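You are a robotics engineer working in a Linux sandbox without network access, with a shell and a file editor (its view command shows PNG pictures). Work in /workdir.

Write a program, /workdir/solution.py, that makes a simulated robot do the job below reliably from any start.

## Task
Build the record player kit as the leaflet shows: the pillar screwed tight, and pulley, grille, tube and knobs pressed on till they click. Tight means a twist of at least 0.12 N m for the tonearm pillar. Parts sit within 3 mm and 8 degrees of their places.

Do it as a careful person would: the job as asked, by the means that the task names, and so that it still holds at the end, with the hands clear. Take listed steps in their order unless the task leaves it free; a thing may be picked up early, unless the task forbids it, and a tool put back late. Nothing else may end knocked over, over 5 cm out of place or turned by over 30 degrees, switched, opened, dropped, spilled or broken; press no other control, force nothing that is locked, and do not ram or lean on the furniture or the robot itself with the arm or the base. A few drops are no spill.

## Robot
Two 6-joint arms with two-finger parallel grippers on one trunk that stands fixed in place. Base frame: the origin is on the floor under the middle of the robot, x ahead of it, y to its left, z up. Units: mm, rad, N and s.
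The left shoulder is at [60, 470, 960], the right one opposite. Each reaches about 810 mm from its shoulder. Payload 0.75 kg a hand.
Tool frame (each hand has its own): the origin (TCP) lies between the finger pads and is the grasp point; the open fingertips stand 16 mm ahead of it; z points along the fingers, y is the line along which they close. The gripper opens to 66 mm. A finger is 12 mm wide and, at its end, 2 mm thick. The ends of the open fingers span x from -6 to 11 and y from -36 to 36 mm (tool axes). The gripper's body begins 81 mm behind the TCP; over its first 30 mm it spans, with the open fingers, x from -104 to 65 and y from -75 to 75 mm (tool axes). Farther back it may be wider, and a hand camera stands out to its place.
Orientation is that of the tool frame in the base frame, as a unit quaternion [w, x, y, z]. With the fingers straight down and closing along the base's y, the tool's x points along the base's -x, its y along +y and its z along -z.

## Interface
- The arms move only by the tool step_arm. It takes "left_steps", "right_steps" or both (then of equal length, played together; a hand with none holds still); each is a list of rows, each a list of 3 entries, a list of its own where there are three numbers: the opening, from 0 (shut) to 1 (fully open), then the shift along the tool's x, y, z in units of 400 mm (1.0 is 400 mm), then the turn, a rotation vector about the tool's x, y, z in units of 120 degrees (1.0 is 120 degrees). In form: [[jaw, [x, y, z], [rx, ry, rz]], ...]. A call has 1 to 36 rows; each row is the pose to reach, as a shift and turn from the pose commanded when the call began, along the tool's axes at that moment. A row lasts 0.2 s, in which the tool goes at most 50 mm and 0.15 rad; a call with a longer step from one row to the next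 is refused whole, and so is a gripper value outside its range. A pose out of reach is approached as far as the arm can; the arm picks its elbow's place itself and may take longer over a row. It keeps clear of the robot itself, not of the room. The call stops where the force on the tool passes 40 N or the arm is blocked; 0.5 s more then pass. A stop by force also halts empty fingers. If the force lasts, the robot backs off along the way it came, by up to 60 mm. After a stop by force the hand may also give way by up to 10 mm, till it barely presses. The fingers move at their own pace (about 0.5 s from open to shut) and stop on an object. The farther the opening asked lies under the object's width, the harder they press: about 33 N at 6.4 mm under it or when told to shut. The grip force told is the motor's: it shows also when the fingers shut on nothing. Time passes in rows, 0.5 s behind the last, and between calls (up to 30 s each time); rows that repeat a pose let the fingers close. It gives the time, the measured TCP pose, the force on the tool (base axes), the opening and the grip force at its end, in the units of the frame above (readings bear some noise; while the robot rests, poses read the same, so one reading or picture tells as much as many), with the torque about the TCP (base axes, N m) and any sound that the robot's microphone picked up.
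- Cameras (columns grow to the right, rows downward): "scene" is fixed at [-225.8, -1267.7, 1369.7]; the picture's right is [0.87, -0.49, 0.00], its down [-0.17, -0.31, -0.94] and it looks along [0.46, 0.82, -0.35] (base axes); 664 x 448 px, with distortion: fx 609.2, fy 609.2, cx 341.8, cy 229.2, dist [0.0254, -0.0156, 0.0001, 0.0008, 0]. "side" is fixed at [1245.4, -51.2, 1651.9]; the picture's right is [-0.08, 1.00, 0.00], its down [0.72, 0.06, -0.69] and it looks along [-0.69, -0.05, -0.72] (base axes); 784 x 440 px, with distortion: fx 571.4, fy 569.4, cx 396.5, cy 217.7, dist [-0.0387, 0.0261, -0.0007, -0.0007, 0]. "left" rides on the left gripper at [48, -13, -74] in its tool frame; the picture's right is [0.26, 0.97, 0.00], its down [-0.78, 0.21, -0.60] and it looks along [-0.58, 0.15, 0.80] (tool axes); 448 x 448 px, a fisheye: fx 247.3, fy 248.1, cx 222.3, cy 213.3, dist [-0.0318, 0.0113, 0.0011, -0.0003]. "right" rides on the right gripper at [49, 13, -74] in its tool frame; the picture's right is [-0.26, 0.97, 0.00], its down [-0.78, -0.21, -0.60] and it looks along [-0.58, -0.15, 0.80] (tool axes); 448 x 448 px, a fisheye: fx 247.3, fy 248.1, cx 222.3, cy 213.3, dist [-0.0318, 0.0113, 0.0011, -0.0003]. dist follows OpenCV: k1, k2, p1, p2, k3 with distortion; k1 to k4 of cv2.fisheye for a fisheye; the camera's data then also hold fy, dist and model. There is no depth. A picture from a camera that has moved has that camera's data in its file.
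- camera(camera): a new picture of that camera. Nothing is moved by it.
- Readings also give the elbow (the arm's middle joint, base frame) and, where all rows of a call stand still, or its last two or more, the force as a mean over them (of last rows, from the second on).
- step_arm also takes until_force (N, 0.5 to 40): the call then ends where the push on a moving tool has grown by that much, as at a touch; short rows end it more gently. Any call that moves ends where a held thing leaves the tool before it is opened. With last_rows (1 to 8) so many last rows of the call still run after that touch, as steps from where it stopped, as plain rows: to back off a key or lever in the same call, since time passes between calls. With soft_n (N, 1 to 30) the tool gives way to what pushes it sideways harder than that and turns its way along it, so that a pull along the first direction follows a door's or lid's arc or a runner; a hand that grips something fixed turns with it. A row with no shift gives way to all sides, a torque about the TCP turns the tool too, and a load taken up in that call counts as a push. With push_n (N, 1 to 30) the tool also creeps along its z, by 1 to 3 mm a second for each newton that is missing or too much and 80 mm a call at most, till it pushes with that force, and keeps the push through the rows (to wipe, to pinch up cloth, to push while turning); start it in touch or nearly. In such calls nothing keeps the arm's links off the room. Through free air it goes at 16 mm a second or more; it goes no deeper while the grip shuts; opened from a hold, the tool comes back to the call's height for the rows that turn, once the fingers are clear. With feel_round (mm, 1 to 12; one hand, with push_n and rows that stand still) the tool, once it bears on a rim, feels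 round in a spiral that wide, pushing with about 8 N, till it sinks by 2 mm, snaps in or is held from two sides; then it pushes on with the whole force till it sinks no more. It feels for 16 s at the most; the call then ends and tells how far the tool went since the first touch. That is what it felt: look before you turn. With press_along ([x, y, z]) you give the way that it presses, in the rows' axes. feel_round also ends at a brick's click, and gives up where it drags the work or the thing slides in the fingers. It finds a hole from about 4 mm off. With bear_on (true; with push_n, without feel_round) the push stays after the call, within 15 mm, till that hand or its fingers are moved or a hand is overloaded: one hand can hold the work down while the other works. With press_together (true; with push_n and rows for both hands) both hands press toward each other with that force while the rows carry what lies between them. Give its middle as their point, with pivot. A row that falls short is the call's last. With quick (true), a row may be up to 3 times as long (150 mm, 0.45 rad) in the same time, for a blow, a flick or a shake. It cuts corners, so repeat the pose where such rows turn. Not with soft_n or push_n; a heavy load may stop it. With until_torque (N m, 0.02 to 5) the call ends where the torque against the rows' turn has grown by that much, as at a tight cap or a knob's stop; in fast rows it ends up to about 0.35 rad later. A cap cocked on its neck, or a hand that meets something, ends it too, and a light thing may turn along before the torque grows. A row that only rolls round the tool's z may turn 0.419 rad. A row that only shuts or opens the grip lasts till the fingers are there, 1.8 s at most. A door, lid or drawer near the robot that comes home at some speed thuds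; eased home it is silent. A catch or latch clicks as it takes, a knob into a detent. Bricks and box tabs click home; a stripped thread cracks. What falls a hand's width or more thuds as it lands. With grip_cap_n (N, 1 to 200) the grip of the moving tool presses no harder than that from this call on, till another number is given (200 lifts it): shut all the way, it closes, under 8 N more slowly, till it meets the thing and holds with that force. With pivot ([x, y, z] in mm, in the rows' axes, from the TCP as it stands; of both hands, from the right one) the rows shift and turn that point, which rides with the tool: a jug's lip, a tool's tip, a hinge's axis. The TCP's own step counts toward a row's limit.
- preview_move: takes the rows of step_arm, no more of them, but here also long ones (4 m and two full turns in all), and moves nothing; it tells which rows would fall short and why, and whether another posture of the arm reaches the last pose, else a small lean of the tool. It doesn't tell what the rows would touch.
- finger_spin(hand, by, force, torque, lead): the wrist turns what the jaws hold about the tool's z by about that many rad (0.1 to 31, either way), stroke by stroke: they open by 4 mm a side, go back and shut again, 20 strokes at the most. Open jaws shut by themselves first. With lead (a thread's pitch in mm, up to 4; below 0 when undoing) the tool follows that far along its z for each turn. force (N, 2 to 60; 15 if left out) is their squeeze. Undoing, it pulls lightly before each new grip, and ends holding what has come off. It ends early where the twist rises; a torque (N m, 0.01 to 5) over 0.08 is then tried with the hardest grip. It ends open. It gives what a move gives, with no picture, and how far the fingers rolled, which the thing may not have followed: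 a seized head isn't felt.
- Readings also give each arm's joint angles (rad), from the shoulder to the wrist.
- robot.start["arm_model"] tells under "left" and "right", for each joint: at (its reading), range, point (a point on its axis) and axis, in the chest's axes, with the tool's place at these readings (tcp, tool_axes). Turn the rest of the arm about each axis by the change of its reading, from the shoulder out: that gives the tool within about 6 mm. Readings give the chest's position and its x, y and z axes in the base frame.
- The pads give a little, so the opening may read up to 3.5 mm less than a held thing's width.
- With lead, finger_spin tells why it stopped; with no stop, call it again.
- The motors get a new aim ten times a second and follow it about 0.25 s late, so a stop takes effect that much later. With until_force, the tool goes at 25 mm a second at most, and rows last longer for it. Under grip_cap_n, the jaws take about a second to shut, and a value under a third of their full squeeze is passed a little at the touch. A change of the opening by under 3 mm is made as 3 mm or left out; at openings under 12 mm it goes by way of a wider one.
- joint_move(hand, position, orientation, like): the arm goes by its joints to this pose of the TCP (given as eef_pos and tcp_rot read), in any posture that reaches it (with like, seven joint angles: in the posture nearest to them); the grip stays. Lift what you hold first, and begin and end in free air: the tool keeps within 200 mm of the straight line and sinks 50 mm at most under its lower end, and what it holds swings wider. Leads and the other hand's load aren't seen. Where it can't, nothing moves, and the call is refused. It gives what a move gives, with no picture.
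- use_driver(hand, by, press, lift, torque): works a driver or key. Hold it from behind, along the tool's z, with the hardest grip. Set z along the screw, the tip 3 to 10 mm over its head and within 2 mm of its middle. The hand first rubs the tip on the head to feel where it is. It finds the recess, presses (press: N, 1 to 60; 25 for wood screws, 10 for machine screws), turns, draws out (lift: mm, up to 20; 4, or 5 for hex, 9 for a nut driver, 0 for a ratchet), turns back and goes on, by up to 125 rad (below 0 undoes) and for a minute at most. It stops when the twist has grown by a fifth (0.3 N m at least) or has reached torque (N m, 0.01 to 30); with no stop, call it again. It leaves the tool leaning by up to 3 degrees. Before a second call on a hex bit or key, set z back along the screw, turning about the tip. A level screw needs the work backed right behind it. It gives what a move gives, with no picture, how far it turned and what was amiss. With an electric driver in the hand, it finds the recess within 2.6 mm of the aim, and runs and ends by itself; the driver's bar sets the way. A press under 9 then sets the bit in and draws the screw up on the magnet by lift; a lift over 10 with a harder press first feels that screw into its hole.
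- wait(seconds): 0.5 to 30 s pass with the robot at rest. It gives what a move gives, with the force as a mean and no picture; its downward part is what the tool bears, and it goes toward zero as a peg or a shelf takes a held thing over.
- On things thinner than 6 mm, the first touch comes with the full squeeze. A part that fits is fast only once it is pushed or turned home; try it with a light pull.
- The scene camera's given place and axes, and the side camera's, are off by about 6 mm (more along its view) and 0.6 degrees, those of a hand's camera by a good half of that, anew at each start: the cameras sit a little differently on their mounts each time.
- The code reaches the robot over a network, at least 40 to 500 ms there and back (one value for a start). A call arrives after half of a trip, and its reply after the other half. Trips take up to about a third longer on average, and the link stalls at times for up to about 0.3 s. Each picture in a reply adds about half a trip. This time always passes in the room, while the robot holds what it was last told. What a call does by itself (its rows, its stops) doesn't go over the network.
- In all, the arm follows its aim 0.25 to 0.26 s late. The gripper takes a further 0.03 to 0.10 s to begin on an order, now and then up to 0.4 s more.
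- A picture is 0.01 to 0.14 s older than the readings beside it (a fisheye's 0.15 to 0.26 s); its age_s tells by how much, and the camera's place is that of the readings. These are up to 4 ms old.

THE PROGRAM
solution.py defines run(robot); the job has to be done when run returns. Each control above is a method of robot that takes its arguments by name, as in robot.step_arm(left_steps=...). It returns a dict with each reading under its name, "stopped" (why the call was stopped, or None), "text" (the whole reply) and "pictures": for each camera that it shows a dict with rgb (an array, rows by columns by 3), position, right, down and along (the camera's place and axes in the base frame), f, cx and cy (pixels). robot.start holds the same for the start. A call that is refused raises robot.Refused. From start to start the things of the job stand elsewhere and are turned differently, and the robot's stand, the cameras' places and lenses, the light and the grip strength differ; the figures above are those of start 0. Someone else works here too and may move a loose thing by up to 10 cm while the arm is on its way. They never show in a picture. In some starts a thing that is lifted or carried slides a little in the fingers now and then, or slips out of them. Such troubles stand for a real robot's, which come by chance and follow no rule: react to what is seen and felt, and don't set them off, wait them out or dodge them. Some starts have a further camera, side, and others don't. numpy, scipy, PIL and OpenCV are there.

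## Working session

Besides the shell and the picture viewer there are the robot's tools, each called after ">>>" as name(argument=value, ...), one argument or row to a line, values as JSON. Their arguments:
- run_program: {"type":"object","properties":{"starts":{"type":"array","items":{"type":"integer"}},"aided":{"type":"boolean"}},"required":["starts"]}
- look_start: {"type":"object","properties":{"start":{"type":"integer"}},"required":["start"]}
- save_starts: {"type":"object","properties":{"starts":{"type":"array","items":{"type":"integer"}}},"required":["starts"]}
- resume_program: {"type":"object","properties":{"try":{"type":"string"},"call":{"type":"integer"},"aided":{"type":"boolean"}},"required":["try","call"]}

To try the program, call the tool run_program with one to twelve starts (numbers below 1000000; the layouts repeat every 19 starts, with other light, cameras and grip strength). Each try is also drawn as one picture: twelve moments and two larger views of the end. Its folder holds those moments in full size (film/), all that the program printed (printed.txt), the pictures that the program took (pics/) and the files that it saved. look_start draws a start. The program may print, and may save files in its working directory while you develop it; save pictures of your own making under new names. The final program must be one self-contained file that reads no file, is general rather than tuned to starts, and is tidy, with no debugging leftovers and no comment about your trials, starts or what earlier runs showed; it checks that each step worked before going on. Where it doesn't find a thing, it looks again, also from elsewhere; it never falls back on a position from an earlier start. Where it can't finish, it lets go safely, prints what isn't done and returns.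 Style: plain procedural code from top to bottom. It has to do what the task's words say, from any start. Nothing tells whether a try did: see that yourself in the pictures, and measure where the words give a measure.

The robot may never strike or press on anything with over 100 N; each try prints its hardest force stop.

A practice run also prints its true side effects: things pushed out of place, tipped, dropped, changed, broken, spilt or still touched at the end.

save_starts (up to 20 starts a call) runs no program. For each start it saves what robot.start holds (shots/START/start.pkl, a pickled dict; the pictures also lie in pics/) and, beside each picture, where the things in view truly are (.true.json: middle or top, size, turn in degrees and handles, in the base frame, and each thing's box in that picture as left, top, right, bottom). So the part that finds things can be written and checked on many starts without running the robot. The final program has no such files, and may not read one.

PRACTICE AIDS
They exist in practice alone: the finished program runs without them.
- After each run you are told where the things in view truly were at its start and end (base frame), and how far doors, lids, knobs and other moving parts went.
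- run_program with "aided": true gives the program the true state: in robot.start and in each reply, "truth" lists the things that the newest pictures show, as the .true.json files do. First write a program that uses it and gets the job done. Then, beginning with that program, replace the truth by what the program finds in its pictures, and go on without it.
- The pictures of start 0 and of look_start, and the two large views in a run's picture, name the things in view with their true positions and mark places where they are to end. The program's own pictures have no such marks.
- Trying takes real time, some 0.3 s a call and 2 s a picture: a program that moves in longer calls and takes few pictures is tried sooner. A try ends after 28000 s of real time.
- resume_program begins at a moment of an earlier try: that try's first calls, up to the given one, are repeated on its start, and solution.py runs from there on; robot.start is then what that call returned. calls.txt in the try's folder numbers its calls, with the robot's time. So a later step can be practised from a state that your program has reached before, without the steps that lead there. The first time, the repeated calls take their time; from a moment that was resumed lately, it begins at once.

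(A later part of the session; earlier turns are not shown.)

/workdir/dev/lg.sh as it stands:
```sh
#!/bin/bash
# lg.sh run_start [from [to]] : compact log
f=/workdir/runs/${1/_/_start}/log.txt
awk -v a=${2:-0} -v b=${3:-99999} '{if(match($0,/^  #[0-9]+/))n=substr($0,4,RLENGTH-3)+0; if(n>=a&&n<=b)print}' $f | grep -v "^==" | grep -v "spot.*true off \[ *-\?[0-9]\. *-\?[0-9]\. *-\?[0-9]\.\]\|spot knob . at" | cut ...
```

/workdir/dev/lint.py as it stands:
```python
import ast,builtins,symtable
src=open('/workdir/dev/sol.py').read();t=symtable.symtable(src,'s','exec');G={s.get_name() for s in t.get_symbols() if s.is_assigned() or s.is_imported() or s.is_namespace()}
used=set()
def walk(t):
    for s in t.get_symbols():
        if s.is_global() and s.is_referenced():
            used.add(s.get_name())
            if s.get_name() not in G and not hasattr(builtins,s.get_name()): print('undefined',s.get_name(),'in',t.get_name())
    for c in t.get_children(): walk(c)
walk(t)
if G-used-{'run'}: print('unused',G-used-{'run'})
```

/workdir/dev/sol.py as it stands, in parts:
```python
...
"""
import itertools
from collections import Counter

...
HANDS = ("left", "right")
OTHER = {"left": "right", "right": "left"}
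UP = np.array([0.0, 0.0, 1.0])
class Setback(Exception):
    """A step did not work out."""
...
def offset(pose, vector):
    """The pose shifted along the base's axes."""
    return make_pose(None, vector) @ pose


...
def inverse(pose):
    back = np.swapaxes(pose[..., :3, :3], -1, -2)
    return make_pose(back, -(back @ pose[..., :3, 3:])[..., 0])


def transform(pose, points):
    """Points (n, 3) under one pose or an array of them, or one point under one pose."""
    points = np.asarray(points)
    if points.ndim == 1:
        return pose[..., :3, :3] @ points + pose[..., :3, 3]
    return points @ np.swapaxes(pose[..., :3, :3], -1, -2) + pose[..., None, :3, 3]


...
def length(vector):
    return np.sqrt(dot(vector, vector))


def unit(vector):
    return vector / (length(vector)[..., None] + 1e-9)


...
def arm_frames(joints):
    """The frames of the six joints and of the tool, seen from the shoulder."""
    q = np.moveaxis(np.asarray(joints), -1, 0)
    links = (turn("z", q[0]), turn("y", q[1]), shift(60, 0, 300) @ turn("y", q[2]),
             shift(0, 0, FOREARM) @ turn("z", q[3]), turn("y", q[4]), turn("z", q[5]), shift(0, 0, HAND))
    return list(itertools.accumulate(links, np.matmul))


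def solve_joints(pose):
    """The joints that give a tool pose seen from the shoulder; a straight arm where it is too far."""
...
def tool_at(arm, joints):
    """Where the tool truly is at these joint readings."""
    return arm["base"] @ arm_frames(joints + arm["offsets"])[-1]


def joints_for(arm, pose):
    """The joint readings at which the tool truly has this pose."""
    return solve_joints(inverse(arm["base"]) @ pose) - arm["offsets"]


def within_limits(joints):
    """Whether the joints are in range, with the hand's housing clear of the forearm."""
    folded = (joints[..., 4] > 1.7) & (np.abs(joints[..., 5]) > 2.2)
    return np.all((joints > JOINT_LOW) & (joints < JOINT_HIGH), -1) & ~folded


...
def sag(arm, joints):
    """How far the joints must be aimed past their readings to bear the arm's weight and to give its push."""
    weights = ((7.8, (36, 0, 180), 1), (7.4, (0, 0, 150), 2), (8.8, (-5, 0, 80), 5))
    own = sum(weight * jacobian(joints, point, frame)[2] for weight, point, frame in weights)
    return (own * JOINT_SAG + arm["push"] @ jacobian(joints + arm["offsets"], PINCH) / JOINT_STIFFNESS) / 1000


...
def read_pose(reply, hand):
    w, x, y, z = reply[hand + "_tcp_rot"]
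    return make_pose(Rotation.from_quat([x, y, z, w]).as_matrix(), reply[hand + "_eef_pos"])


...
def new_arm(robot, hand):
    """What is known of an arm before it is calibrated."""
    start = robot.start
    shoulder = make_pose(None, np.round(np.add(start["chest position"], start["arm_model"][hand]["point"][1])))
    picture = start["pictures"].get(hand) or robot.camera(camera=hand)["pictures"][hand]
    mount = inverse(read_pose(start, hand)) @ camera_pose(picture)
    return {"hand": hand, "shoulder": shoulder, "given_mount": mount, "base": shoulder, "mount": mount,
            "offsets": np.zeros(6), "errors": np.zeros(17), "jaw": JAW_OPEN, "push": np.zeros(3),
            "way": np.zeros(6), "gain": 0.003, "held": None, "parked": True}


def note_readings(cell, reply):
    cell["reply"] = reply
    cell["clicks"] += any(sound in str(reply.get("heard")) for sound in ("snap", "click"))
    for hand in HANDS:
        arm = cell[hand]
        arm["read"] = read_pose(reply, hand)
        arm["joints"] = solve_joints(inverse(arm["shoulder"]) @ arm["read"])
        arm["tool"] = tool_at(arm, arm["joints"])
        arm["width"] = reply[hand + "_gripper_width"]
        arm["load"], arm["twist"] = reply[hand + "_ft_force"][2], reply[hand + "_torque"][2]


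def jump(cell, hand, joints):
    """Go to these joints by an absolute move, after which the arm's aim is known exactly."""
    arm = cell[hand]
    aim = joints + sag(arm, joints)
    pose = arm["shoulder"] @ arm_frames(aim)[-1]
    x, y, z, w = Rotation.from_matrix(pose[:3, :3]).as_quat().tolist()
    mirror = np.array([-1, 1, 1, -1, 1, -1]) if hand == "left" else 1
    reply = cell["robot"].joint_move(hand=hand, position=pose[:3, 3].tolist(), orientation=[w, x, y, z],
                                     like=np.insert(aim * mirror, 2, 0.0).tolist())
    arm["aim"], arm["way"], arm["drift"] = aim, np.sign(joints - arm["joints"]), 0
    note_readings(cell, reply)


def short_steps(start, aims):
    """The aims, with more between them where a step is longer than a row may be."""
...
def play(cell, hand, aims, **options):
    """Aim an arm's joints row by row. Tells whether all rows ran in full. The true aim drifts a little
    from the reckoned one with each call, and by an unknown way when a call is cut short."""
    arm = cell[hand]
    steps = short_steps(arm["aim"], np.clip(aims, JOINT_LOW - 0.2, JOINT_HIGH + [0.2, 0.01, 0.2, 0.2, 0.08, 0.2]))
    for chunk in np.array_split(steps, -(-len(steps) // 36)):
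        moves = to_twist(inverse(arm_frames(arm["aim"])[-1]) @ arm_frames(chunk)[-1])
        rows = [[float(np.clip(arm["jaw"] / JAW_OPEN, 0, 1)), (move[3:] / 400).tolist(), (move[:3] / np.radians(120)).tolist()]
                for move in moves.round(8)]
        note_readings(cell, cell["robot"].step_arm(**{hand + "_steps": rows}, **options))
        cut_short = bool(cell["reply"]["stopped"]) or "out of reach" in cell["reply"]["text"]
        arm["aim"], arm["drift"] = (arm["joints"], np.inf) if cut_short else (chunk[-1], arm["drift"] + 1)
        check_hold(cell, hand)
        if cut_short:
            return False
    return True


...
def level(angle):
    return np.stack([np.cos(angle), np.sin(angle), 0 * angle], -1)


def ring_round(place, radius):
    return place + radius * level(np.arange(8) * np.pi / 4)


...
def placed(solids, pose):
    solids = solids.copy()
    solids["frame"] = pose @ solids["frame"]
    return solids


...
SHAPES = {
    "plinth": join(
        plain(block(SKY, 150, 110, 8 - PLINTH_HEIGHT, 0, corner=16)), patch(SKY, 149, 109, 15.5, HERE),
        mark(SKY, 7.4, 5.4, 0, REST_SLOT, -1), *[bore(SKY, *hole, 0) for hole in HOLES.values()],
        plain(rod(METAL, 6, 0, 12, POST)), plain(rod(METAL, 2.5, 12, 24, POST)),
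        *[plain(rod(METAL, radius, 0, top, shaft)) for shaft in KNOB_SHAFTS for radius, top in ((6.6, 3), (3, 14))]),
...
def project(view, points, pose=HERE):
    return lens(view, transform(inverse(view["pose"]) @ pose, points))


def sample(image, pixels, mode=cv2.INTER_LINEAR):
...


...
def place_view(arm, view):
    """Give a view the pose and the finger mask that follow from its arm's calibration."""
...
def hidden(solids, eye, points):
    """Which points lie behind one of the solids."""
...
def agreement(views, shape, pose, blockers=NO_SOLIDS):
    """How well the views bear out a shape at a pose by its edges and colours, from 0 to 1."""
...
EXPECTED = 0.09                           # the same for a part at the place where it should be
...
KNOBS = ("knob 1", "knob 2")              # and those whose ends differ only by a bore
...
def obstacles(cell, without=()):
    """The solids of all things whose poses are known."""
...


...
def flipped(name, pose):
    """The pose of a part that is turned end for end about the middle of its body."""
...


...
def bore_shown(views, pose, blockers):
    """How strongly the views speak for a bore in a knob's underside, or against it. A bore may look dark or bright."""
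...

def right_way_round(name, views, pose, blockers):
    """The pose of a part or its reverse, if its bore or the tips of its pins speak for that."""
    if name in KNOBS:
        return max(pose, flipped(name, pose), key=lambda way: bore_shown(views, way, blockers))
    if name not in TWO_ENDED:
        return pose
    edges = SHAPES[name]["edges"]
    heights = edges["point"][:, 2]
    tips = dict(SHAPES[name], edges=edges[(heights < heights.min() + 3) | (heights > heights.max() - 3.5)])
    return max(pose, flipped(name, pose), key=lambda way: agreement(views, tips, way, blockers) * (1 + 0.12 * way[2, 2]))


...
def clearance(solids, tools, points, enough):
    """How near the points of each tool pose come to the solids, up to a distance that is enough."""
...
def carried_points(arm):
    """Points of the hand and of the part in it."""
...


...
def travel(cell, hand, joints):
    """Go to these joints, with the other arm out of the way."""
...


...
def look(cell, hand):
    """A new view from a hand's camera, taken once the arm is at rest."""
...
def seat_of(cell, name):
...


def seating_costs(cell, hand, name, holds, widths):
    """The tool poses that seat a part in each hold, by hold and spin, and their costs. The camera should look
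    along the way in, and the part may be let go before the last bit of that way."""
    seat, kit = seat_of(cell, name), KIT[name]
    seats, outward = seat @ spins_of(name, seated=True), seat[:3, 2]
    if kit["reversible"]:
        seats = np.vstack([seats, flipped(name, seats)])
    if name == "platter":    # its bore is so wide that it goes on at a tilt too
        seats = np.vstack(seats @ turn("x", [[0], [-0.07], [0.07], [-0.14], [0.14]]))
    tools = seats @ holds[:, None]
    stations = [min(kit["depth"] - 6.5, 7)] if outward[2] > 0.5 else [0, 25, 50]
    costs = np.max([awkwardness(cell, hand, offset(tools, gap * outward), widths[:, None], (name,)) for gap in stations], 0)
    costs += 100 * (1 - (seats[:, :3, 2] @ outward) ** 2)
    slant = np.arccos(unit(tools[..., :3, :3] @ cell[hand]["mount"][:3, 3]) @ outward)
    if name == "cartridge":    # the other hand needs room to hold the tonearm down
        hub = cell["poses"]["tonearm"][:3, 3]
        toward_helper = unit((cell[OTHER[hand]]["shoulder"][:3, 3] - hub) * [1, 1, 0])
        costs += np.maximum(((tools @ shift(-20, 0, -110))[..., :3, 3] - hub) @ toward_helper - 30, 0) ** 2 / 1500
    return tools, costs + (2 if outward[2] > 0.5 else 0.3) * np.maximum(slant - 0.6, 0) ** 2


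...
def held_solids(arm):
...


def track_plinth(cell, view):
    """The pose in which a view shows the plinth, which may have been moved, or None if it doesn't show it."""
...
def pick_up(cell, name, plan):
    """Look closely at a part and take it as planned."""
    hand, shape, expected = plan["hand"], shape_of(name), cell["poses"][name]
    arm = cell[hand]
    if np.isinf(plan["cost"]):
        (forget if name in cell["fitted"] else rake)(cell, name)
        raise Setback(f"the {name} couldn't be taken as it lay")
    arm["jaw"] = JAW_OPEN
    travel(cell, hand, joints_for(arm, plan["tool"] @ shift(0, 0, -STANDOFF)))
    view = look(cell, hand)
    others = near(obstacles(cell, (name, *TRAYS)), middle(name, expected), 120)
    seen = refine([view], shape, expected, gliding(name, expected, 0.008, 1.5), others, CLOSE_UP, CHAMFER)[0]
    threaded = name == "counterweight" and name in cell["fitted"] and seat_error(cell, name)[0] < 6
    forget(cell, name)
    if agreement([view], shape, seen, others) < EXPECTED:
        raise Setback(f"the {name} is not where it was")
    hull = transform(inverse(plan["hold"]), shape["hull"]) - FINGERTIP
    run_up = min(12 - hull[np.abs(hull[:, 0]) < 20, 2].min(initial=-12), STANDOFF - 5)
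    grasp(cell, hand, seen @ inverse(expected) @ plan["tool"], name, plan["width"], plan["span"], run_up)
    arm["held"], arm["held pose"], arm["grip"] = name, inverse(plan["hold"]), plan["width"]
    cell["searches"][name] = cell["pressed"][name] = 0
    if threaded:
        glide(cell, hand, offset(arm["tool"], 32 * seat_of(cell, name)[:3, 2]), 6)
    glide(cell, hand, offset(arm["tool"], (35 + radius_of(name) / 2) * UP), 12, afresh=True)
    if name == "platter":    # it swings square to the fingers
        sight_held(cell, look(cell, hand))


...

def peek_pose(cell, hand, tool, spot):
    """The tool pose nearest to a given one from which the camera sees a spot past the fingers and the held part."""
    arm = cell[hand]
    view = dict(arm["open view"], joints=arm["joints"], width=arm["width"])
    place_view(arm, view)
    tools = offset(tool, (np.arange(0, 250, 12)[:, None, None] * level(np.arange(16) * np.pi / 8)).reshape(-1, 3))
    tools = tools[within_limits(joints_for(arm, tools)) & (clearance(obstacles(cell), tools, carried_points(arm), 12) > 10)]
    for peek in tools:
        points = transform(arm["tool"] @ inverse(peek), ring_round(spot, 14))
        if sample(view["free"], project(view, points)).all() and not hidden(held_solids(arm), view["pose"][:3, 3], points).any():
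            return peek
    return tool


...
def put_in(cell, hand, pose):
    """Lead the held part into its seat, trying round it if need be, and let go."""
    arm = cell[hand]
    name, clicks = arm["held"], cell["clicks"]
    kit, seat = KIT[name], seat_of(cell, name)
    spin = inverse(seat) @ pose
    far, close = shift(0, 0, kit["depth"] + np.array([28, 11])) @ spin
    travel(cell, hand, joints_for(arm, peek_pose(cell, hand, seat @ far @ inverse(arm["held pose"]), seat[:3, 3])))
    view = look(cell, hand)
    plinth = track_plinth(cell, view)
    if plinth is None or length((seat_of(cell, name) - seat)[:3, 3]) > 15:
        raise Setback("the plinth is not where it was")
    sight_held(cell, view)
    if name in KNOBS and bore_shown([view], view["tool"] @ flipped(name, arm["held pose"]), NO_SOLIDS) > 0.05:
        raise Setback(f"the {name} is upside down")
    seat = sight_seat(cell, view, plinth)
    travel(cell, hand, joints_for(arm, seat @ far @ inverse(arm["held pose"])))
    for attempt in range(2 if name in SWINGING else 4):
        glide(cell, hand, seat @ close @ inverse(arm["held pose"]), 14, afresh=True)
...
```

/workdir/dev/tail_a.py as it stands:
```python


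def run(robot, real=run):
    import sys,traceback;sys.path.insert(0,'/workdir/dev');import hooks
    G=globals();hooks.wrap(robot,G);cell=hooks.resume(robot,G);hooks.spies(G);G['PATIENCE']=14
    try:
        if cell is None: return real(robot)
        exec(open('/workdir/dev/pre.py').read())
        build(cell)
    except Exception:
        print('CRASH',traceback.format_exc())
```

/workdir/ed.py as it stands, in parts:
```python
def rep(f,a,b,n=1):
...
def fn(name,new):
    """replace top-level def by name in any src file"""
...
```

```bash
cd /workdir && grep -n "TWO_ENDED\|EVEN_ENDED\|^EXPECTED\|^LIKELY\|^CLEAR\|^SURE\|SURE,\|SURE =" src/*.py | cut -c1-200 | head; python3 - <<'E'
from ed import *
fn('right_way_round','''def long_pin_shown(name, views, pose, blockers):
    """How strongly the views speak for a part's upper pin being its longer one, or against it. Something
    must stand out from the background where only that pin reaches."""
    (flat, ball, radius), body = PINS[name], placed(SHAPES[name]["solids"][:1], pose)
    frame, proof = body["frame"][0], 0.0
    for view in views:
        eye = view["pose"][:3, 3]
        sight = transform(inverse(frame), eye) - flat * UP
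        across, sine = unit(np.cross(UP, sight)), length(unit(sight)[:2]) + 1e-9
        short, long = flat + (radius - 0.7) * abs(unit(sight)[2]) / sine, ball + radius / sine
        heights = np.add.outer([short - 1.2 / sine, (short + long) / 2, long + 1.2 / sine], [-0.4, 0, 0.4])
        points = heights[..., None, None] * UP + np.outer([-radius - 2, radius + 2, -0.4 * radius, 0, 0.4 * radius], across)
        pixels, near_side = project(view, points, frame), transform(frame, points.reshape(-1, 3) + radius * unit(sight))
        if sine > 0.5 and sample(view["free"], pixels).all() and not hidden(np.concatenate([blockers, body]), eye, near_side).any():
            beside, pin = np.split(sample(view["rgb"], pixels), [2], 2)
            background = np.concatenate([beside, beside.mean(2, keepdims=True)], 2)
            within, between, beyond = length(pin[:, :, :, None] - background[:, :, None]).min(-1).mean((1, 2))
            proof += min(150 * sine ** 2 / length(sight), 1) * np.clip((2 * between - within - beyond) / (max(within, between) + 0.05), -1, 1)
    return proof


def right_way_round(name, views, pose, blockers):
    """The pose of a part or its reverse, if its bore or the tips of its pins speak for that.
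    A part that stands on a pin is in its holder, which speaks for its being upright."""
    if name in KNOBS:
        return max(pose, flipped(name, pose), key=lambda way: bore_shown(views, way, blockers))
    if name not in PINS:
        return pose
    edges = SHAPES[name]["edges"]
    heights = edges["point"][:, 2]
    tips = dict(SHAPES[name], edges=edges[(heights < heights.min() + 3) | (heights > heights.max() - 3.5)])
    return max(pose, flipped(name, pose), key=lambda way: (
        np.log(agreement(views, tips, way, blockers) + 0.01) + 0.6 * long_pin_shown(name, views, way, blockers)
        + 0.25 * way[2, 2] + 2.5 * (way[2, 2] > 0.95)))
''')
fn('jump','''def jump(cell, hand, joints):
    """Go to these joints by an absolute move, after which the arm's aim is known exactly. Close to
    the other arm the robot refuses such a move, and then all stays as it is."""
    arm, robot = cell[hand], cell["robot"]
    aim = joints + sag(arm, joints)
    pose = arm["shoulder"] @ arm_frames(aim)[-1]
    x, y, z, w = Rotation.from_matrix(pose[:3, :3]).as_quat().tolist()
    mirror = np.array([-1, 1, 1, -1, 1, -1]) if hand == "left" else 1
    with contextlib.suppress(robot.Refused):
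        reply = robot.joint_move(hand=hand, position=pose[:3, 3].tolist(), orientation=[w, x, y, z],
                                 like=np.insert(aim * mirror, 2, 0.0).tolist())
        arm["aim"], arm["way"], arm["drift"] = aim, np.sign(joints - arm["joints"]), 0
        note_readings(cell, reply)
''')
rep('10','import itertools\n','import contextlib\nimport itertools\n')
rep('10','''            "way": np.zeros(6), "gain": 0.003, "held": None, "parked": True}''','''            "aim": solve_joints(inverse(shoulder) @ read_pose(start, hand)), "way": np.zeros(6), "drift": np.inf,
            "gain": 0.003, "held": None, "parked": True}''')
rep('10','''        cut_short = bool(cell["reply"]["stopped"]) or "out of reach" in cell["reply"]["text"]''','''        cut_short = bool(cell["reply"]["stopped"] or options) or "out of reach" in cell["reply"]["text"]''')
rep('50','''        jump(cell, hand, joints)


def park''','''        jump(cell, hand, joints)
    if length((tool_at(arm, joints) - arm["tool"])[:3, 3]) > 60:
        raise Setback(f"the {hand} arm was held up on its way")


def park''')
rep('60','''    if name == "cartridge":    # the other hand needs room to hold the tonearm down
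        hub = cell["poses"]["tonearm"][:3, 3]
        toward_helper = unit((cell[OTHER[hand]]["shoulder"][:3, 3] - hub) * [1, 1, 0])
''','''    if name == "cartridge":    # the other hand needs room to hold the tonearm down, and the arms must not cross
        hub = cell["poses"]["tonearm"][:3, 3]
        toward_helper = unit((cell[OTHER[hand]]["shoulder"][:3, 3] - hub) * [1, 1, 0])
        costs += np.inf if (seat[1, 3] - hub[1]) * np.sign(toward_helper[1]) > 45 else 0
''')
rep('70','''    if agreement([view], shape, seen, others) < EXPECTED:
        raise Setback(f"the {name} is not where it was")''','''    if agreement([view], shape, seen, others) < EXPECTED / (1 + min(cell["searches"][name], 2)):
        raise Setback(f"the {name} is not where it was")''')
fn('peek_pose','''def peek(cell, hand, tool, spot):
    """Look at a spot on the plinth past the fingers and the held part, from as near to a tool pose as may be,
    and from elsewhere if the plinth doesn't show. Gives the view and the plinth's pose in it."""
    arm, tried = cell[hand], []
    trial = dict(arm["open view"], joints=arm["joints"], width=arm["width"])
    place_view(arm, trial)
    held = held_solids(arm)
    tools = offset(tool, (np.arange(0, 250, 12)[:, None, None] * level(np.arange(16) * np.pi / 8)).reshape(-1, 3))
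    for station in [*tools[within_limits(joints_for(arm, tools)) & (clearance(obstacles(cell), tools, carried_points(arm), 12) > 10)], tool]:
        points = transform(trial["tool"] @ inverse(station), ring_round(spot, 14))
        in_view = sample(trial["free"], project(trial, points)).all() and not hidden(held, trial["pose"][:3, 3], points).any()
        if (in_view or station is tool) and len(tried) < 3 and all(length((station - other)[:3, 3]) > 70 for other in tried):
            tried.append(station)
            travel(cell, hand, joints_for(arm, station))
            view = look(cell, hand)
            plinth = track_plinth(cell, view)
            if plinth is not None:
                return view, plinth
    raise Setback("the plinth doesn't show")
''')
rep('70','''    travel(cell, hand, joints_for(arm, peek_pose(cell, hand, seat @ far @ inverse(arm["held pose"]), seat[:3, 3])))
    view = look(cell, hand)
    plinth = track_plinth(cell, view)
    if plinth is None or length((seat_of(cell, name) - seat)[:3, 3]) > 15:''','''    view, plinth = peek(cell, hand, seat @ far @ inverse(arm["held pose"]), seat[:3, 3])
    if length((seat_of(cell, name) - seat)[:3, 3]) > 15:''')
rep('90','''    for hand in HANDS:
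        park(cell, hand)
''','''    for hand in HANDS:
        with contextlib.suppress(Setback, robot.Refused):
            park(cell, hand)
''')
E
dev/lg.sh 044_5703 270 520 | cut -c1-330 | head -12
```

```text
src/45_finding.py:5:SURE = 0.45                               # a score at which a search needs to go no further
src/45_finding.py:6:CLEAR = 0.3                               # a score below which a find needs a closer look
src/45_finding.py:7:LIKELY = 0.14                             # a score below which a part counts as not seen
src/45_finding.py:8:EXPECTED = 0.09                           # the same for a part at the place where it should be
src/45_finding.py:11:TWO_ENDED = ("hub", "pillar")             # parts whose two ends differ only in the lengths of their pins
src/45_finding.py:13:EVEN_ENDED = ("pulley", "idler", "adapter", "counterweight")    # parts whose two ends look the same
src/45_finding.py:169:    if name not in TWO_ENDED:
src/45_finding.py:190:        leaning = np.radians([22, 50, 76, 104, 130][:3 if name in EVEN_ENDED else 5] if kit["round"] else [-18, 18])
src/45_finding.py:195:    return best_of(cell, name, views, poses + [flipped(name, pose) for pose in poses if kit["round"] and name not in EVEN_ENDED])
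src/50_moving.py:174:    sides = ring_round(0 * UP, 1) @ pose[:3, :3].T if name in TWO_ENDED else ring_round(1.2 * UP, 1)

#270 locate_plinth [512 -39.7] yaw -90.8; 
#270 slide left web [-81 -16] lean 7 [512 -39.7] -> [296 -32] (goal [296 -32]); #281 grasp seen 0.72 miss [-0.2 0.2 2.9] width 46.3; 
#297 locate_plinth [292.4 -29.8] yaw -91.8; 
#297 pick motor left w30/30 pitch 45 lean 38 cost 1.4 at [373 358 755] t81 off [-4 3 0] t81; #309 grasp seen 0.43 miss [-0.8 -1.8 0.7] width 28.6; #310 put seat lean 45; #314 held 0.32 moved [0.1 -0 -0.3] w 28.6 tilt 0/1; #318 held 0.33 moved [-0 0.1 -0.2] w 28.6 tilt 0/1; entry [-0.6 0.2 -1.5] [-2.0, 1.5, 5.1]; #328 the left we
#345 inspect motor 0.36 at [-104.6 -36 0.5] err [0.4 -0.4 0.5] TRUE [-104.4 -34.8 1 ] tilt 0; 
#345 pick bush left w16/16 pitch 120 lean 59 cost 7.7 at [510 447 754] t179 off [-4 4 -1] t180; #356 grasp seen 0.47 miss [0.8 -0.5 0.9] width 14.8; #357 put stop [294 228] lean 49; #361 held 0.46 moved [-1.4 -0.7 -0.8] w 14.8 tilt 72/72; 
#370 pick bush left w28/28 pitch 45 lean 26 cost 1.0 at [296 232 752] t71 off [-5 3 39] t72; #383 grasp seen 0.51 miss [0.2 -0.3 0.2] width 26.5; #384 put seat lean 45; #388 held 0.48 moved [0.1 -1.7 2.8] w 26.5 tilt 0/0; #392 held 0.44 moved [0.3 0.3 0 ] w 26.5 tilt 0/0; entry [0.5 -0 -2.9] [-0.3, 0.0, 4.3]; #401 the left went:
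#417 inspect bush 0.62 at [-54.7 0.2 8.5] err [0.3 13 1.8] TRUE [-54 1.1 10 ] tilt 1; pressed 48 [-0.1 3 -6.1] [4.4, -8.9, 32.0]; 
#454 inspect bush 0.64 at [-55.7 -0.4 2.1] err [0.8 6.6 6.7] TRUE [-56 0 3] tilt 7; pressed 48 [0.1 0.4 -1.6] [3.5, -4.7, 31.7]; 
#491 inspect bush 0.56 at [-55.4 -0.8 0.1] err [0.9 4.6 3.2] TRUE [-55 0 2] tilt 5; pressed 48 [3 2.1 -1.2] [5.9, -11.4, 30.5]; 
```

```bash
cd /workdir && grep -n "TWO_ENDED\|PINS" src/*.py && wc -l src/*.py && cat build.sh ed.py
```

```text
src/45_finding.py:11:TWO_ENDED = ("hub", "pillar")             # parts whose two ends differ only in the lengths of their pins
src/45_finding.py:168:    (flat, ball, radius), body = PINS[name], placed(SHAPES[name]["solids"][:1], pose)
src/45_finding.py:191:    if name not in PINS:
src/50_moving.py:176:    sides = ring_round(0 * UP, 1) @ pose[:3, :3].T if name in TWO_ENDED else ring_round(1.2 * UP, 1)
src/50_moving.py:189:            score, pose = examine(cell, name, pose) if score < CLEAR or name in TWO_ENDED else (score, pose)
   312 src/10_arm.py
   139 src/20_shapes.py
   134 src/25_kit.py
   229 src/30_vision.py
    90 src/40_calibration.py
   253 src/45_finding.py
   196 src/50_moving.py
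   211 src/60_planning.py
   465 src/70_handling.py
   185 src/90_run.py
  2214 total
#!/bin/bash
# usage: build.sh [dev tail files]
cd /workdir; cat src/*.py "$@" > solution.py; cat src/*.py > dev/sol.py; python3 -m py_compile solution.py
python3 dev/lint.py
def rep(f,a,b,n=1):
    f='/workdir/src/'+f if not f.startswith('/') else f
    import glob;f=glob.glob(f+'*')[0]
    s=open(f).read();assert s.count(a)>=1,('missing',a[:60]);assert n==0 or s.count(a)==n,('many',s.count(a),a[:60]);open(f,'w').write(s.replace(a,b))
def fn(name,new):
    """replace top-level def by name in any src file"""
    import glob,re
    for f in sorted(glob.glob('/workdir/src/*.py')):
        s=open(f).read();m=re.search(r'^def '+name+r'\(.*?(?=\n\n\n|\Z)',s,re.S|re.M)
        if m:
            t=s[:m.start()]+new.strip('\n')+s[m.end():] if new.strip() else s[:m.start()-3]+s[m.end():]
            open(f,'w').write(t.rstrip('\n')+'\n');return
    raise KeyError(name)
```

```bash
cd /workdir && cat src/45_finding.py
```

```text
# ---------------------------------------------------------------- finding things

SURE = 0.45                               # a score at which a search needs to go no further
CLEAR = 0.3                               # a score below which a find needs a closer look
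LIKELY = 0.14                             # a score below which a part counts as not seen
EXPECTED = 0.09                           # the same for a part at the place where it should be
FAINT = 0.04                              # a score below which a find isn't worth a closer look
PERCH = {"platter": 14, "tonearm": 8}     # how high these parts lie on their holders
TWO_ENDED = ("hub", "pillar")             # parts whose two ends differ only in the lengths of their pins
KNOBS = ("knob 1", "knob 2")              # and those whose ends differ only by a bore
EVEN_ENDED = ("pulley", "idler", "adapter", "counterweight")    # parts whose two ends look the same


def shape_of(name):
    return SHAPES[name.rstrip(" 12")]


def obstacles(cell, without=()):
    """The solids of all things whose poses are known."""
    return np.concatenate([NO_SOLIDS] + [placed(shape_of(name)["solids"], pose)
                                         for name, pose in cell["poses"].items() if name not in without])


def near(solids, place, distance):
    return solids[gaps(solids, place[None])[:, 0] < distance]


def middle(name, pose):
    hull = shape_of(name)["hull"]
    return transform(pose, (hull.min(0) + hull.max(0)) / 2)


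def radius_of(name):
    return length(shape_of(name)["hull"] - middle(name, HERE)).max()


def set_down(name, poses, place, floor):
    """These poses of a part, shifted so that it lies on a floor at a place."""
    lowest = transform(poses, shape_of(name)["hull"])[..., 2].min(-1)
    return make_pose(None, np.c_[(place - middle(name, poses))[:, :2], floor - lowest]) @ poses


def flipped(name, pose):
    """The pose of a part that is turned end for end about the middle of its body."""
    body = shape_of(name)["solids"]["frame"][0]
    return pose @ body @ FLIP @ inverse(body)


def floor_at(cell, places):
    """The height of the table, tray, plinth or platter under a place or an array of them."""
    floors = np.full(np.shape(places)[:-1], TABLE)
    for name in {*TRAYS, "plinth", "platter"} & cell["poses"].keys():
        body = placed(SHAPES[name]["solids"][:1], cell["poses"][name])
        height = body["frame"][0, 2, 3]
        over = gaps(body, np.reshape(places, (-1, 3)) * [1, 1, 0] + height * UP).reshape(floors.shape) < 0
        floors = np.maximum(floors, over * (height + body["half"][0, 2]))
    return floors


def over_table(cell, places, margin):
    """Which places lie within the table's ends."""
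    return np.abs(places[..., 1] - np.mean([cell["poses"][tray][1, 3] for tray in TRAYS])) < 600 - margin


def best_views(views, place, radius, count, blockers=NO_SOLIDS):
    """The views that show a place best, from different sides."""
    sights = np.array([view["pose"][:3, 3] for view in views]) - place
    worth = np.array([sample(view["free"], project(view, np.vstack([ring_round(place, radius), place]))).mean() ** 3 for view in views])
    worth *= np.minimum(unit(sights)[:, 2], 0.8) ** 2 / length(sights) / (1 + hidden(blockers, place + sights, place + 0 * sights))
    chosen = []
    while len(chosen) < count and worth.max() > 0.0004:
        chosen.append(worth.argmax())
        worth *= np.minimum(length(unit(sights) - unit(sights[chosen[-1]])) / 0.5, 1)
    return [views[index] for index in chosen]


def resting_poses(name, place, floor, tilts):
    """The ways in which a part may lie at a place with these tilts."""
    step = min(0.3, 7 / radius_of(name))
    poses = []
    for tilt in tilts:
        yaws = spaced(0, 2 * np.pi, step / max(np.sin(tilt), 0.01) if KIT[name]["round"] else step)
        poses += [turn("z", yaws) @ turn("y", tilt) @ turn("z", spin) for spin in KIT[name]["spins"][:None if tilt else 1]]
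    return set_down(name, np.concatenate(poses), place, floor)


def gliding(name, pose, tilt, height):
    """The information in a pose that is free to glide and swivel, and known so well in tilt and height."""
    lever = np.eye(6)
    lever[3:, :3] = np.cross(middle(name, HERE), np.eye(3))
    lever = np.kron(np.eye(2), pose[:3, :3]) @ lever
    return lever.T @ stiffness([tilt, tilt, 0.3], [8, 8, height]) @ lever


def likely_places(cell, name, views):
    """Where the views show the part's main finish and some edges, off the things that are known, and how strongly."""
    body = shape_of(name)["solids"][0]
    finish = body["finish"]
    known = [transform(pose, shape_of(other)["hull"][::2]) for other, pose in cell["poses"].items()
             if other != name and other in (*KIT, "leaflet")]
    field = FIELD + np.maximum(floor_at(cell, FIELD) - TABLE - TRAY_HEIGHT, 0)[..., None] * UP
    alike, busy, total = np.zeros((3,) + field.shape[:2], np.float32)
    for view in views:
        unknown = view["free"].copy()
        for hull in known:
            if transform(inverse(view["pose"]), hull)[:, 2].min() > 0:
                cv2.fillConvexPoly(unknown, cv2.convexHull(project(view, hull).astype(np.int32)), 0)
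        pixels, sight = project(view, field), view["pose"][:3, 3] - field
        weight = sample(cv2.erode(unknown, np.ones((5, 5))), pixels) * (150 * sight[..., 2] / dot(sight, sight)) ** 3
        contrast = cv2.morphologyEx(view["rgb"], cv2.MORPH_GRADIENT, np.ones((5, 5)))
        alike += weight * likeness(sample(view["rgb"], pixels), finish, 1 if finish in (METAL, CREAM) else 0)
        busy += weight * np.clip(sample(contrast, pixels).max(-1) / 0.15 - 0.4, 0, 1)
        total += weight
    heat = np.prod([cv2.GaussianBlur(layer / (total + 0.05), (0, 0), max(1.8, body["half"].max() / 10)) for layer in (alike, busy)], 0)
    beside_furniture = gaps(obstacles(cell, KIT), FIELD.reshape(-1, 3)).min(0).reshape(heat.shape) < 7
    heat *= over_table(cell, FIELD, 15) / (1 + beside_furniture)
    others = obstacles(cell, (name, *TRAYS, "plinth"))
    while heat.max() > 0.02:
        place = field.reshape(-1, 3)[heat.argmax()]
        taken = len(near(others, place, 2)) > 0
        if not taken:
            yield place, heat.max()
        heat[length(field - place) < (10 if taken else max(26, body["half"].max()))] = 0


def judge(cell, name, views, pose):
    """How well the views bear out a part at a pose. It must not float, run into other things, or borrow their outlines."""
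    shape, centre = shape_of(name), middle(name, pose)
    others, body = near(obstacles(cell, (name,)), centre, 150), shape["solids"][:1]
    core = transform(pose, 0.75 * shape["hull"][gaps(body, shape["hull"])[0] < 0.1] + 0.25 * body["frame"][0, :3, 3])
    room = np.minimum(gaps(others, core).min(0, initial=9), core[:, 2] + 2 - TABLE)
    lookalikes = others[(others["finish"] == PAPER) | (others["finish"] == GREY) & (others["half"][:, 0] < 50) & (pose[2, 2] < 0.97)]
    borrowed = np.mean([hidden(lookalikes, core + 50 * unit(core - view["pose"][:3, 3]), core) for view in views])
    floating = transform(pose, shape["hull"])[:, 2].min() - floor_at(cell, centre) - PERCH.get(name, 0)
    natural = abs(floating) < 2 and np.abs(np.arccos(np.clip(pose[2, 2], -1, 1)) - KIT[name]["tilts"]).min() < 0.06
    return (agreement(views, shape, pose, others) * np.clip(1 - 4 * np.mean(room < -1) - 0.8 * borrowed, 0, 1)
            * np.interp(floating + PERCH.get(name, 0) / 2, [-12, -7, 14, 28], [0, 1, 1, 0]) * (1 if natural else 0.85))


def still_there(cell, name, views):
    """Whether the views show a loose part about where it was."""
    pose, shape = cell["poses"][name], shape_of(name)
    others = near(obstacles(cell, (name,)), middle(name, pose), 150)
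    return agreement(views, shape, refine(views, shape, pose, stiffness(0.02, 1.5), others)[0], others) > EXPECTED


def best_of(cell, name, views, poses):
    return max(((judge(cell, name, views, pose), pose) for pose in poses), key=lambda found: found[0])


def bore_shown(views, pose, blockers):
    """How strongly the views speak for a bore in a knob's underside, or against it. A bore may look dark or bright."""
    points, proof = transform(pose, np.vstack([ring_round(0 * UP, 2), ring_round(0 * UP, 6.5)])), 0.0
    for view in views:
        eye, pixels = view["pose"][:3, 3], project(view, points)
        if sample(view["free"], pixels).mean() > 0.85 and not hidden(blockers, eye, points).any():
            bore, face = sample(view["rgb"], pixels)[:, 0].reshape(2, -1)
            contrast = np.abs(bore / np.median(face) - 1).mean()
            proof += max(unit(pose[:3, 3] - eye) @ pose[:3, 2] - 0.25, 0) * min(contrast - 0.1, 0.2)
    return proof


def long_pin_shown(name, views, pose, blockers):
    """How strongly the views speak for a part's upper pin being its longer one, or against it. Something
    must stand out from the background where only that pin reaches."""
    (flat, ball, radius), body = PINS[name], placed(SHAPES[name]["solids"][:1], pose)
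    frame, proof = body["frame"][0], 0.0
    for view in views:
        eye = view["pose"][:3, 3]
        sight = transform(inverse(frame), eye) - flat * UP
        across, sine = unit(np.cross(UP, sight)), length(unit(sight)[:2]) + 1e-9
        short, long = flat + (radius - 0.7) * abs(unit(sight)[2]) / sine, ball + radius / sine
        heights = np.add.outer([short - 1.2 / sine, (short + long) / 2, long + 1.2 / sine], [-0.4, 0, 0.4])
        points = heights[..., None, None] * UP + np.outer([-radius - 2, radius + 2, -0.4 * radius, 0, 0.4 * radius], across)
        pixels, near_side = project(view, points, frame), transform(frame, points.reshape(-1, 3) + radius * unit(sight))
        if sine > 0.5 and sample(view["free"], pixels).all() and not hidden(np.concatenate([blockers, body]), eye, near_side).any():
            beside, pin = np.split(sample(view["rgb"], pixels), [2], 2)
            background = np.concatenate([beside, beside.mean(2, keepdims=True)], 2)
            within, between, beyond = length(pin[:, :, :, None] - background[:, :, None]).min(-1).mean((1, 2))
            proof += min(150 * sine ** 2 / length(sight), 1) * np.clip((2 * between - within - beyond) / (max(within, between) + 0.05), -1, 1)
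    return proof


def right_way_round(name, views, pose, blockers):
    """The pose of a part or its reverse, if its bore or the tips of its pins speak for that.
    A part that stands on a pin is in its holder, which speaks for its being upright."""
    if name in KNOBS:
        return max(pose, flipped(name, pose), key=lambda way: bore_shown(views, way, blockers))
    if name not in PINS:
        return pose
    edges = SHAPES[name]["edges"]
    heights = edges["point"][:, 2]
    tips = dict(SHAPES[name], edges=edges[(heights < heights.min() + 3) | (heights > heights.max() - 3.5)])
    return max(pose, flipped(name, pose), key=lambda way: (
        np.log(agreement(views, tips, way, blockers) + 0.01) + 0.6 * long_pin_shown(name, views, way, blockers)
        + 0.25 * way[2, 2] + 2.5 * (way[2, 2] > 0.95)))


def find_at(cell, name, views, place):
    """The best pose of a part near a place, with its score. It may rest on the floor or lean on something."""
    shape, radius, kit = shape_of(name), radius_of(name), KIT[name]
    others, floor = near(obstacles(cell, (name,)), place, radius + 80), floor_at(cell, place)
    views = best_views(views, place, radius, 4, others)
    if not views:
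        return 0.0, None
    span, grain = (20, 2) if radius < 30 else (30, 2) if radius < 50 else (110, 3)
    guesses = search(views[:3], shape, resting_poses(name, place, floor + PERCH.get(name, 0), kit["tilts"]), span, grain, 3)
    poses = [refine(views, shape, guess, gliding(name, guess, 0.005, 0.1), others, (6, 4, 2, 1.5))[0] for guess in guesses]
    score, pose = best_of(cell, name, views, poses)
    guesses = [pose]
    if score < SURE:
        leaning = np.radians([22, 50, 76, 104, 130][:3 if name in EVEN_ENDED else 5] if kit["round"] else [-18, 18])
        place, span = (place, span) if span < 50 else (middle(name, pose), 40)
        guesses += [search(views[:3], shape, resting_poses(name, place, floor + rise, tilts), span, grain, 1)[0]
                    for rise, tilts in ((1, leaning), (1 if name in PERCH else 11, kit["tilts"]))]
    poses = [pose] + [refine(views, shape, guess, stiffness(0.3, 8), others, (6, 4, 3, 2, 1.5))[0] for guess in guesses]
    return best_of(cell, name, views, poses + [flipped(name, pose) for pose in poses if kit["round"] and name not in EVEN_ENDED])


def polish(cell, name, views, pose):
    """Jog a fit that may have caught on a shadow or a highlight. Gives the best score and pose."""
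    shape, centre = shape_of(name), shift(*middle(name, HERE))
    others = near(obstacles(cell, (name,)), middle(name, pose), 150)
    sizes = np.abs(shape["hull"] - centre[:3, 3]).max(0)
    spread = np.r_[np.minimum(7 / np.maximum(np.roll(sizes, 1), np.roll(sizes, 2)), 0.3), 2.5, 2.5, 2.5]
    score = judge(cell, name, views, pose)
    for _ in range(16):
        guess = pose @ centre @ from_twist(cell["dice"].normal(0, spread)) @ inverse(centre)
        score, pose = best_of(cell, name, views, [pose, refine(views, shape, guess, stiffness(0.3, 8), others, (6, 4, 3, 2, 1.5))[0]])
    return score, right_way_round(name, views, pose, others)


def candidates(cell, name, views):
    """Poses that a part may have anywhere in the views, with their scores, the best first."""
    found, enough = [], 0.0
    for place, heat in itertools.islice(likely_places(cell, name, views), 10):
        if heat < enough:
            break
        score, pose = find_at(cell, name, views, place)
        enough = max(enough, 1.8 * score * heat) if score < SURE else np.inf
        if score > FAINT:
            found.append((score, pose))
    return sorted(found, key=lambda one: -one[0])


def find_furniture(cell, name, views, place):
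    """The pose of a tray or of the leaflet, which stands level somewhere round a place."""
    shape = SHAPES[name]
    poses = shift(*place) @ turn("z", np.arange(-0.4, 0.41, 0.04))
    guess = search(best_views(views, np.array(place), 120, 6), shape, poses, 180, 6, 1)[0]
    return refine(views, shape, guess, stiffness([1e-4, 1e-4, 0.1], [10, 10, 0.01]), obstacles(cell, (name,)), (8, 5, 3, 2))[0]
```

```bash
cd /workdir && python3 - <<'E'
from ed import *
rep('45','''TWO_ENDED = ("hub", "pillar")             # parts whose two ends differ only in the lengths of their pins
KNOBS = ("knob 1", "knob 2")              # and those whose ends differ only by a bore
EVEN_ENDED = ("pulley", "idler", "adapter", "counterweight")    # parts whose two ends look the same
''','''KNOBS = ("knob 1", "knob 2")              # parts whose ends differ only by a bore
EVEN_ENDED = ("pulley", "idler", "adapter", "counterweight")    # parts whose two ends look the same
# Parts whose ends differ only in their pins: the distances from the body's middle to the flat end
# and to the middle of the ball-shaped end, and the radius of that ball.
PINS = {"hub": (28, 28, 4.0), "pillar": (33, 34, 2.5)}
''')
rep('50','TWO_ENDED','PINS',0)
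E
./build.sh dev/tail_a.py; cat dev/t22.py
```

```text
from t20 import *
def tipscore(name,views,pose,bl):
    edges=SHAPES[name]["edges"];h=edges["point"][:,2]
    tips=dict(SHAPES[name],edges=edges[(h<h.min()+3)|(h>h.max()-3.5)])
    return [agreement(views,tips,w,bl) for w in(pose,flipped(name,pose))]
D=pickle.load(open('ends2.pkl','rb'))
for name in D:
    R=[]
    for run,t,V,p,o in D[name]:
        V=[hooks.unpack_view(v) for v in V];a,b=tipscore(name,V,p,o)
        R.append((round(float(np.log((a+.01)/(b+.01))),2),round(float(pin_proof(name,V,p,o,mode=1)),1),int(np.degrees(np.arccos(p[2,2]))),run[1:]))
    print(name,sorted(R)[:14])
```

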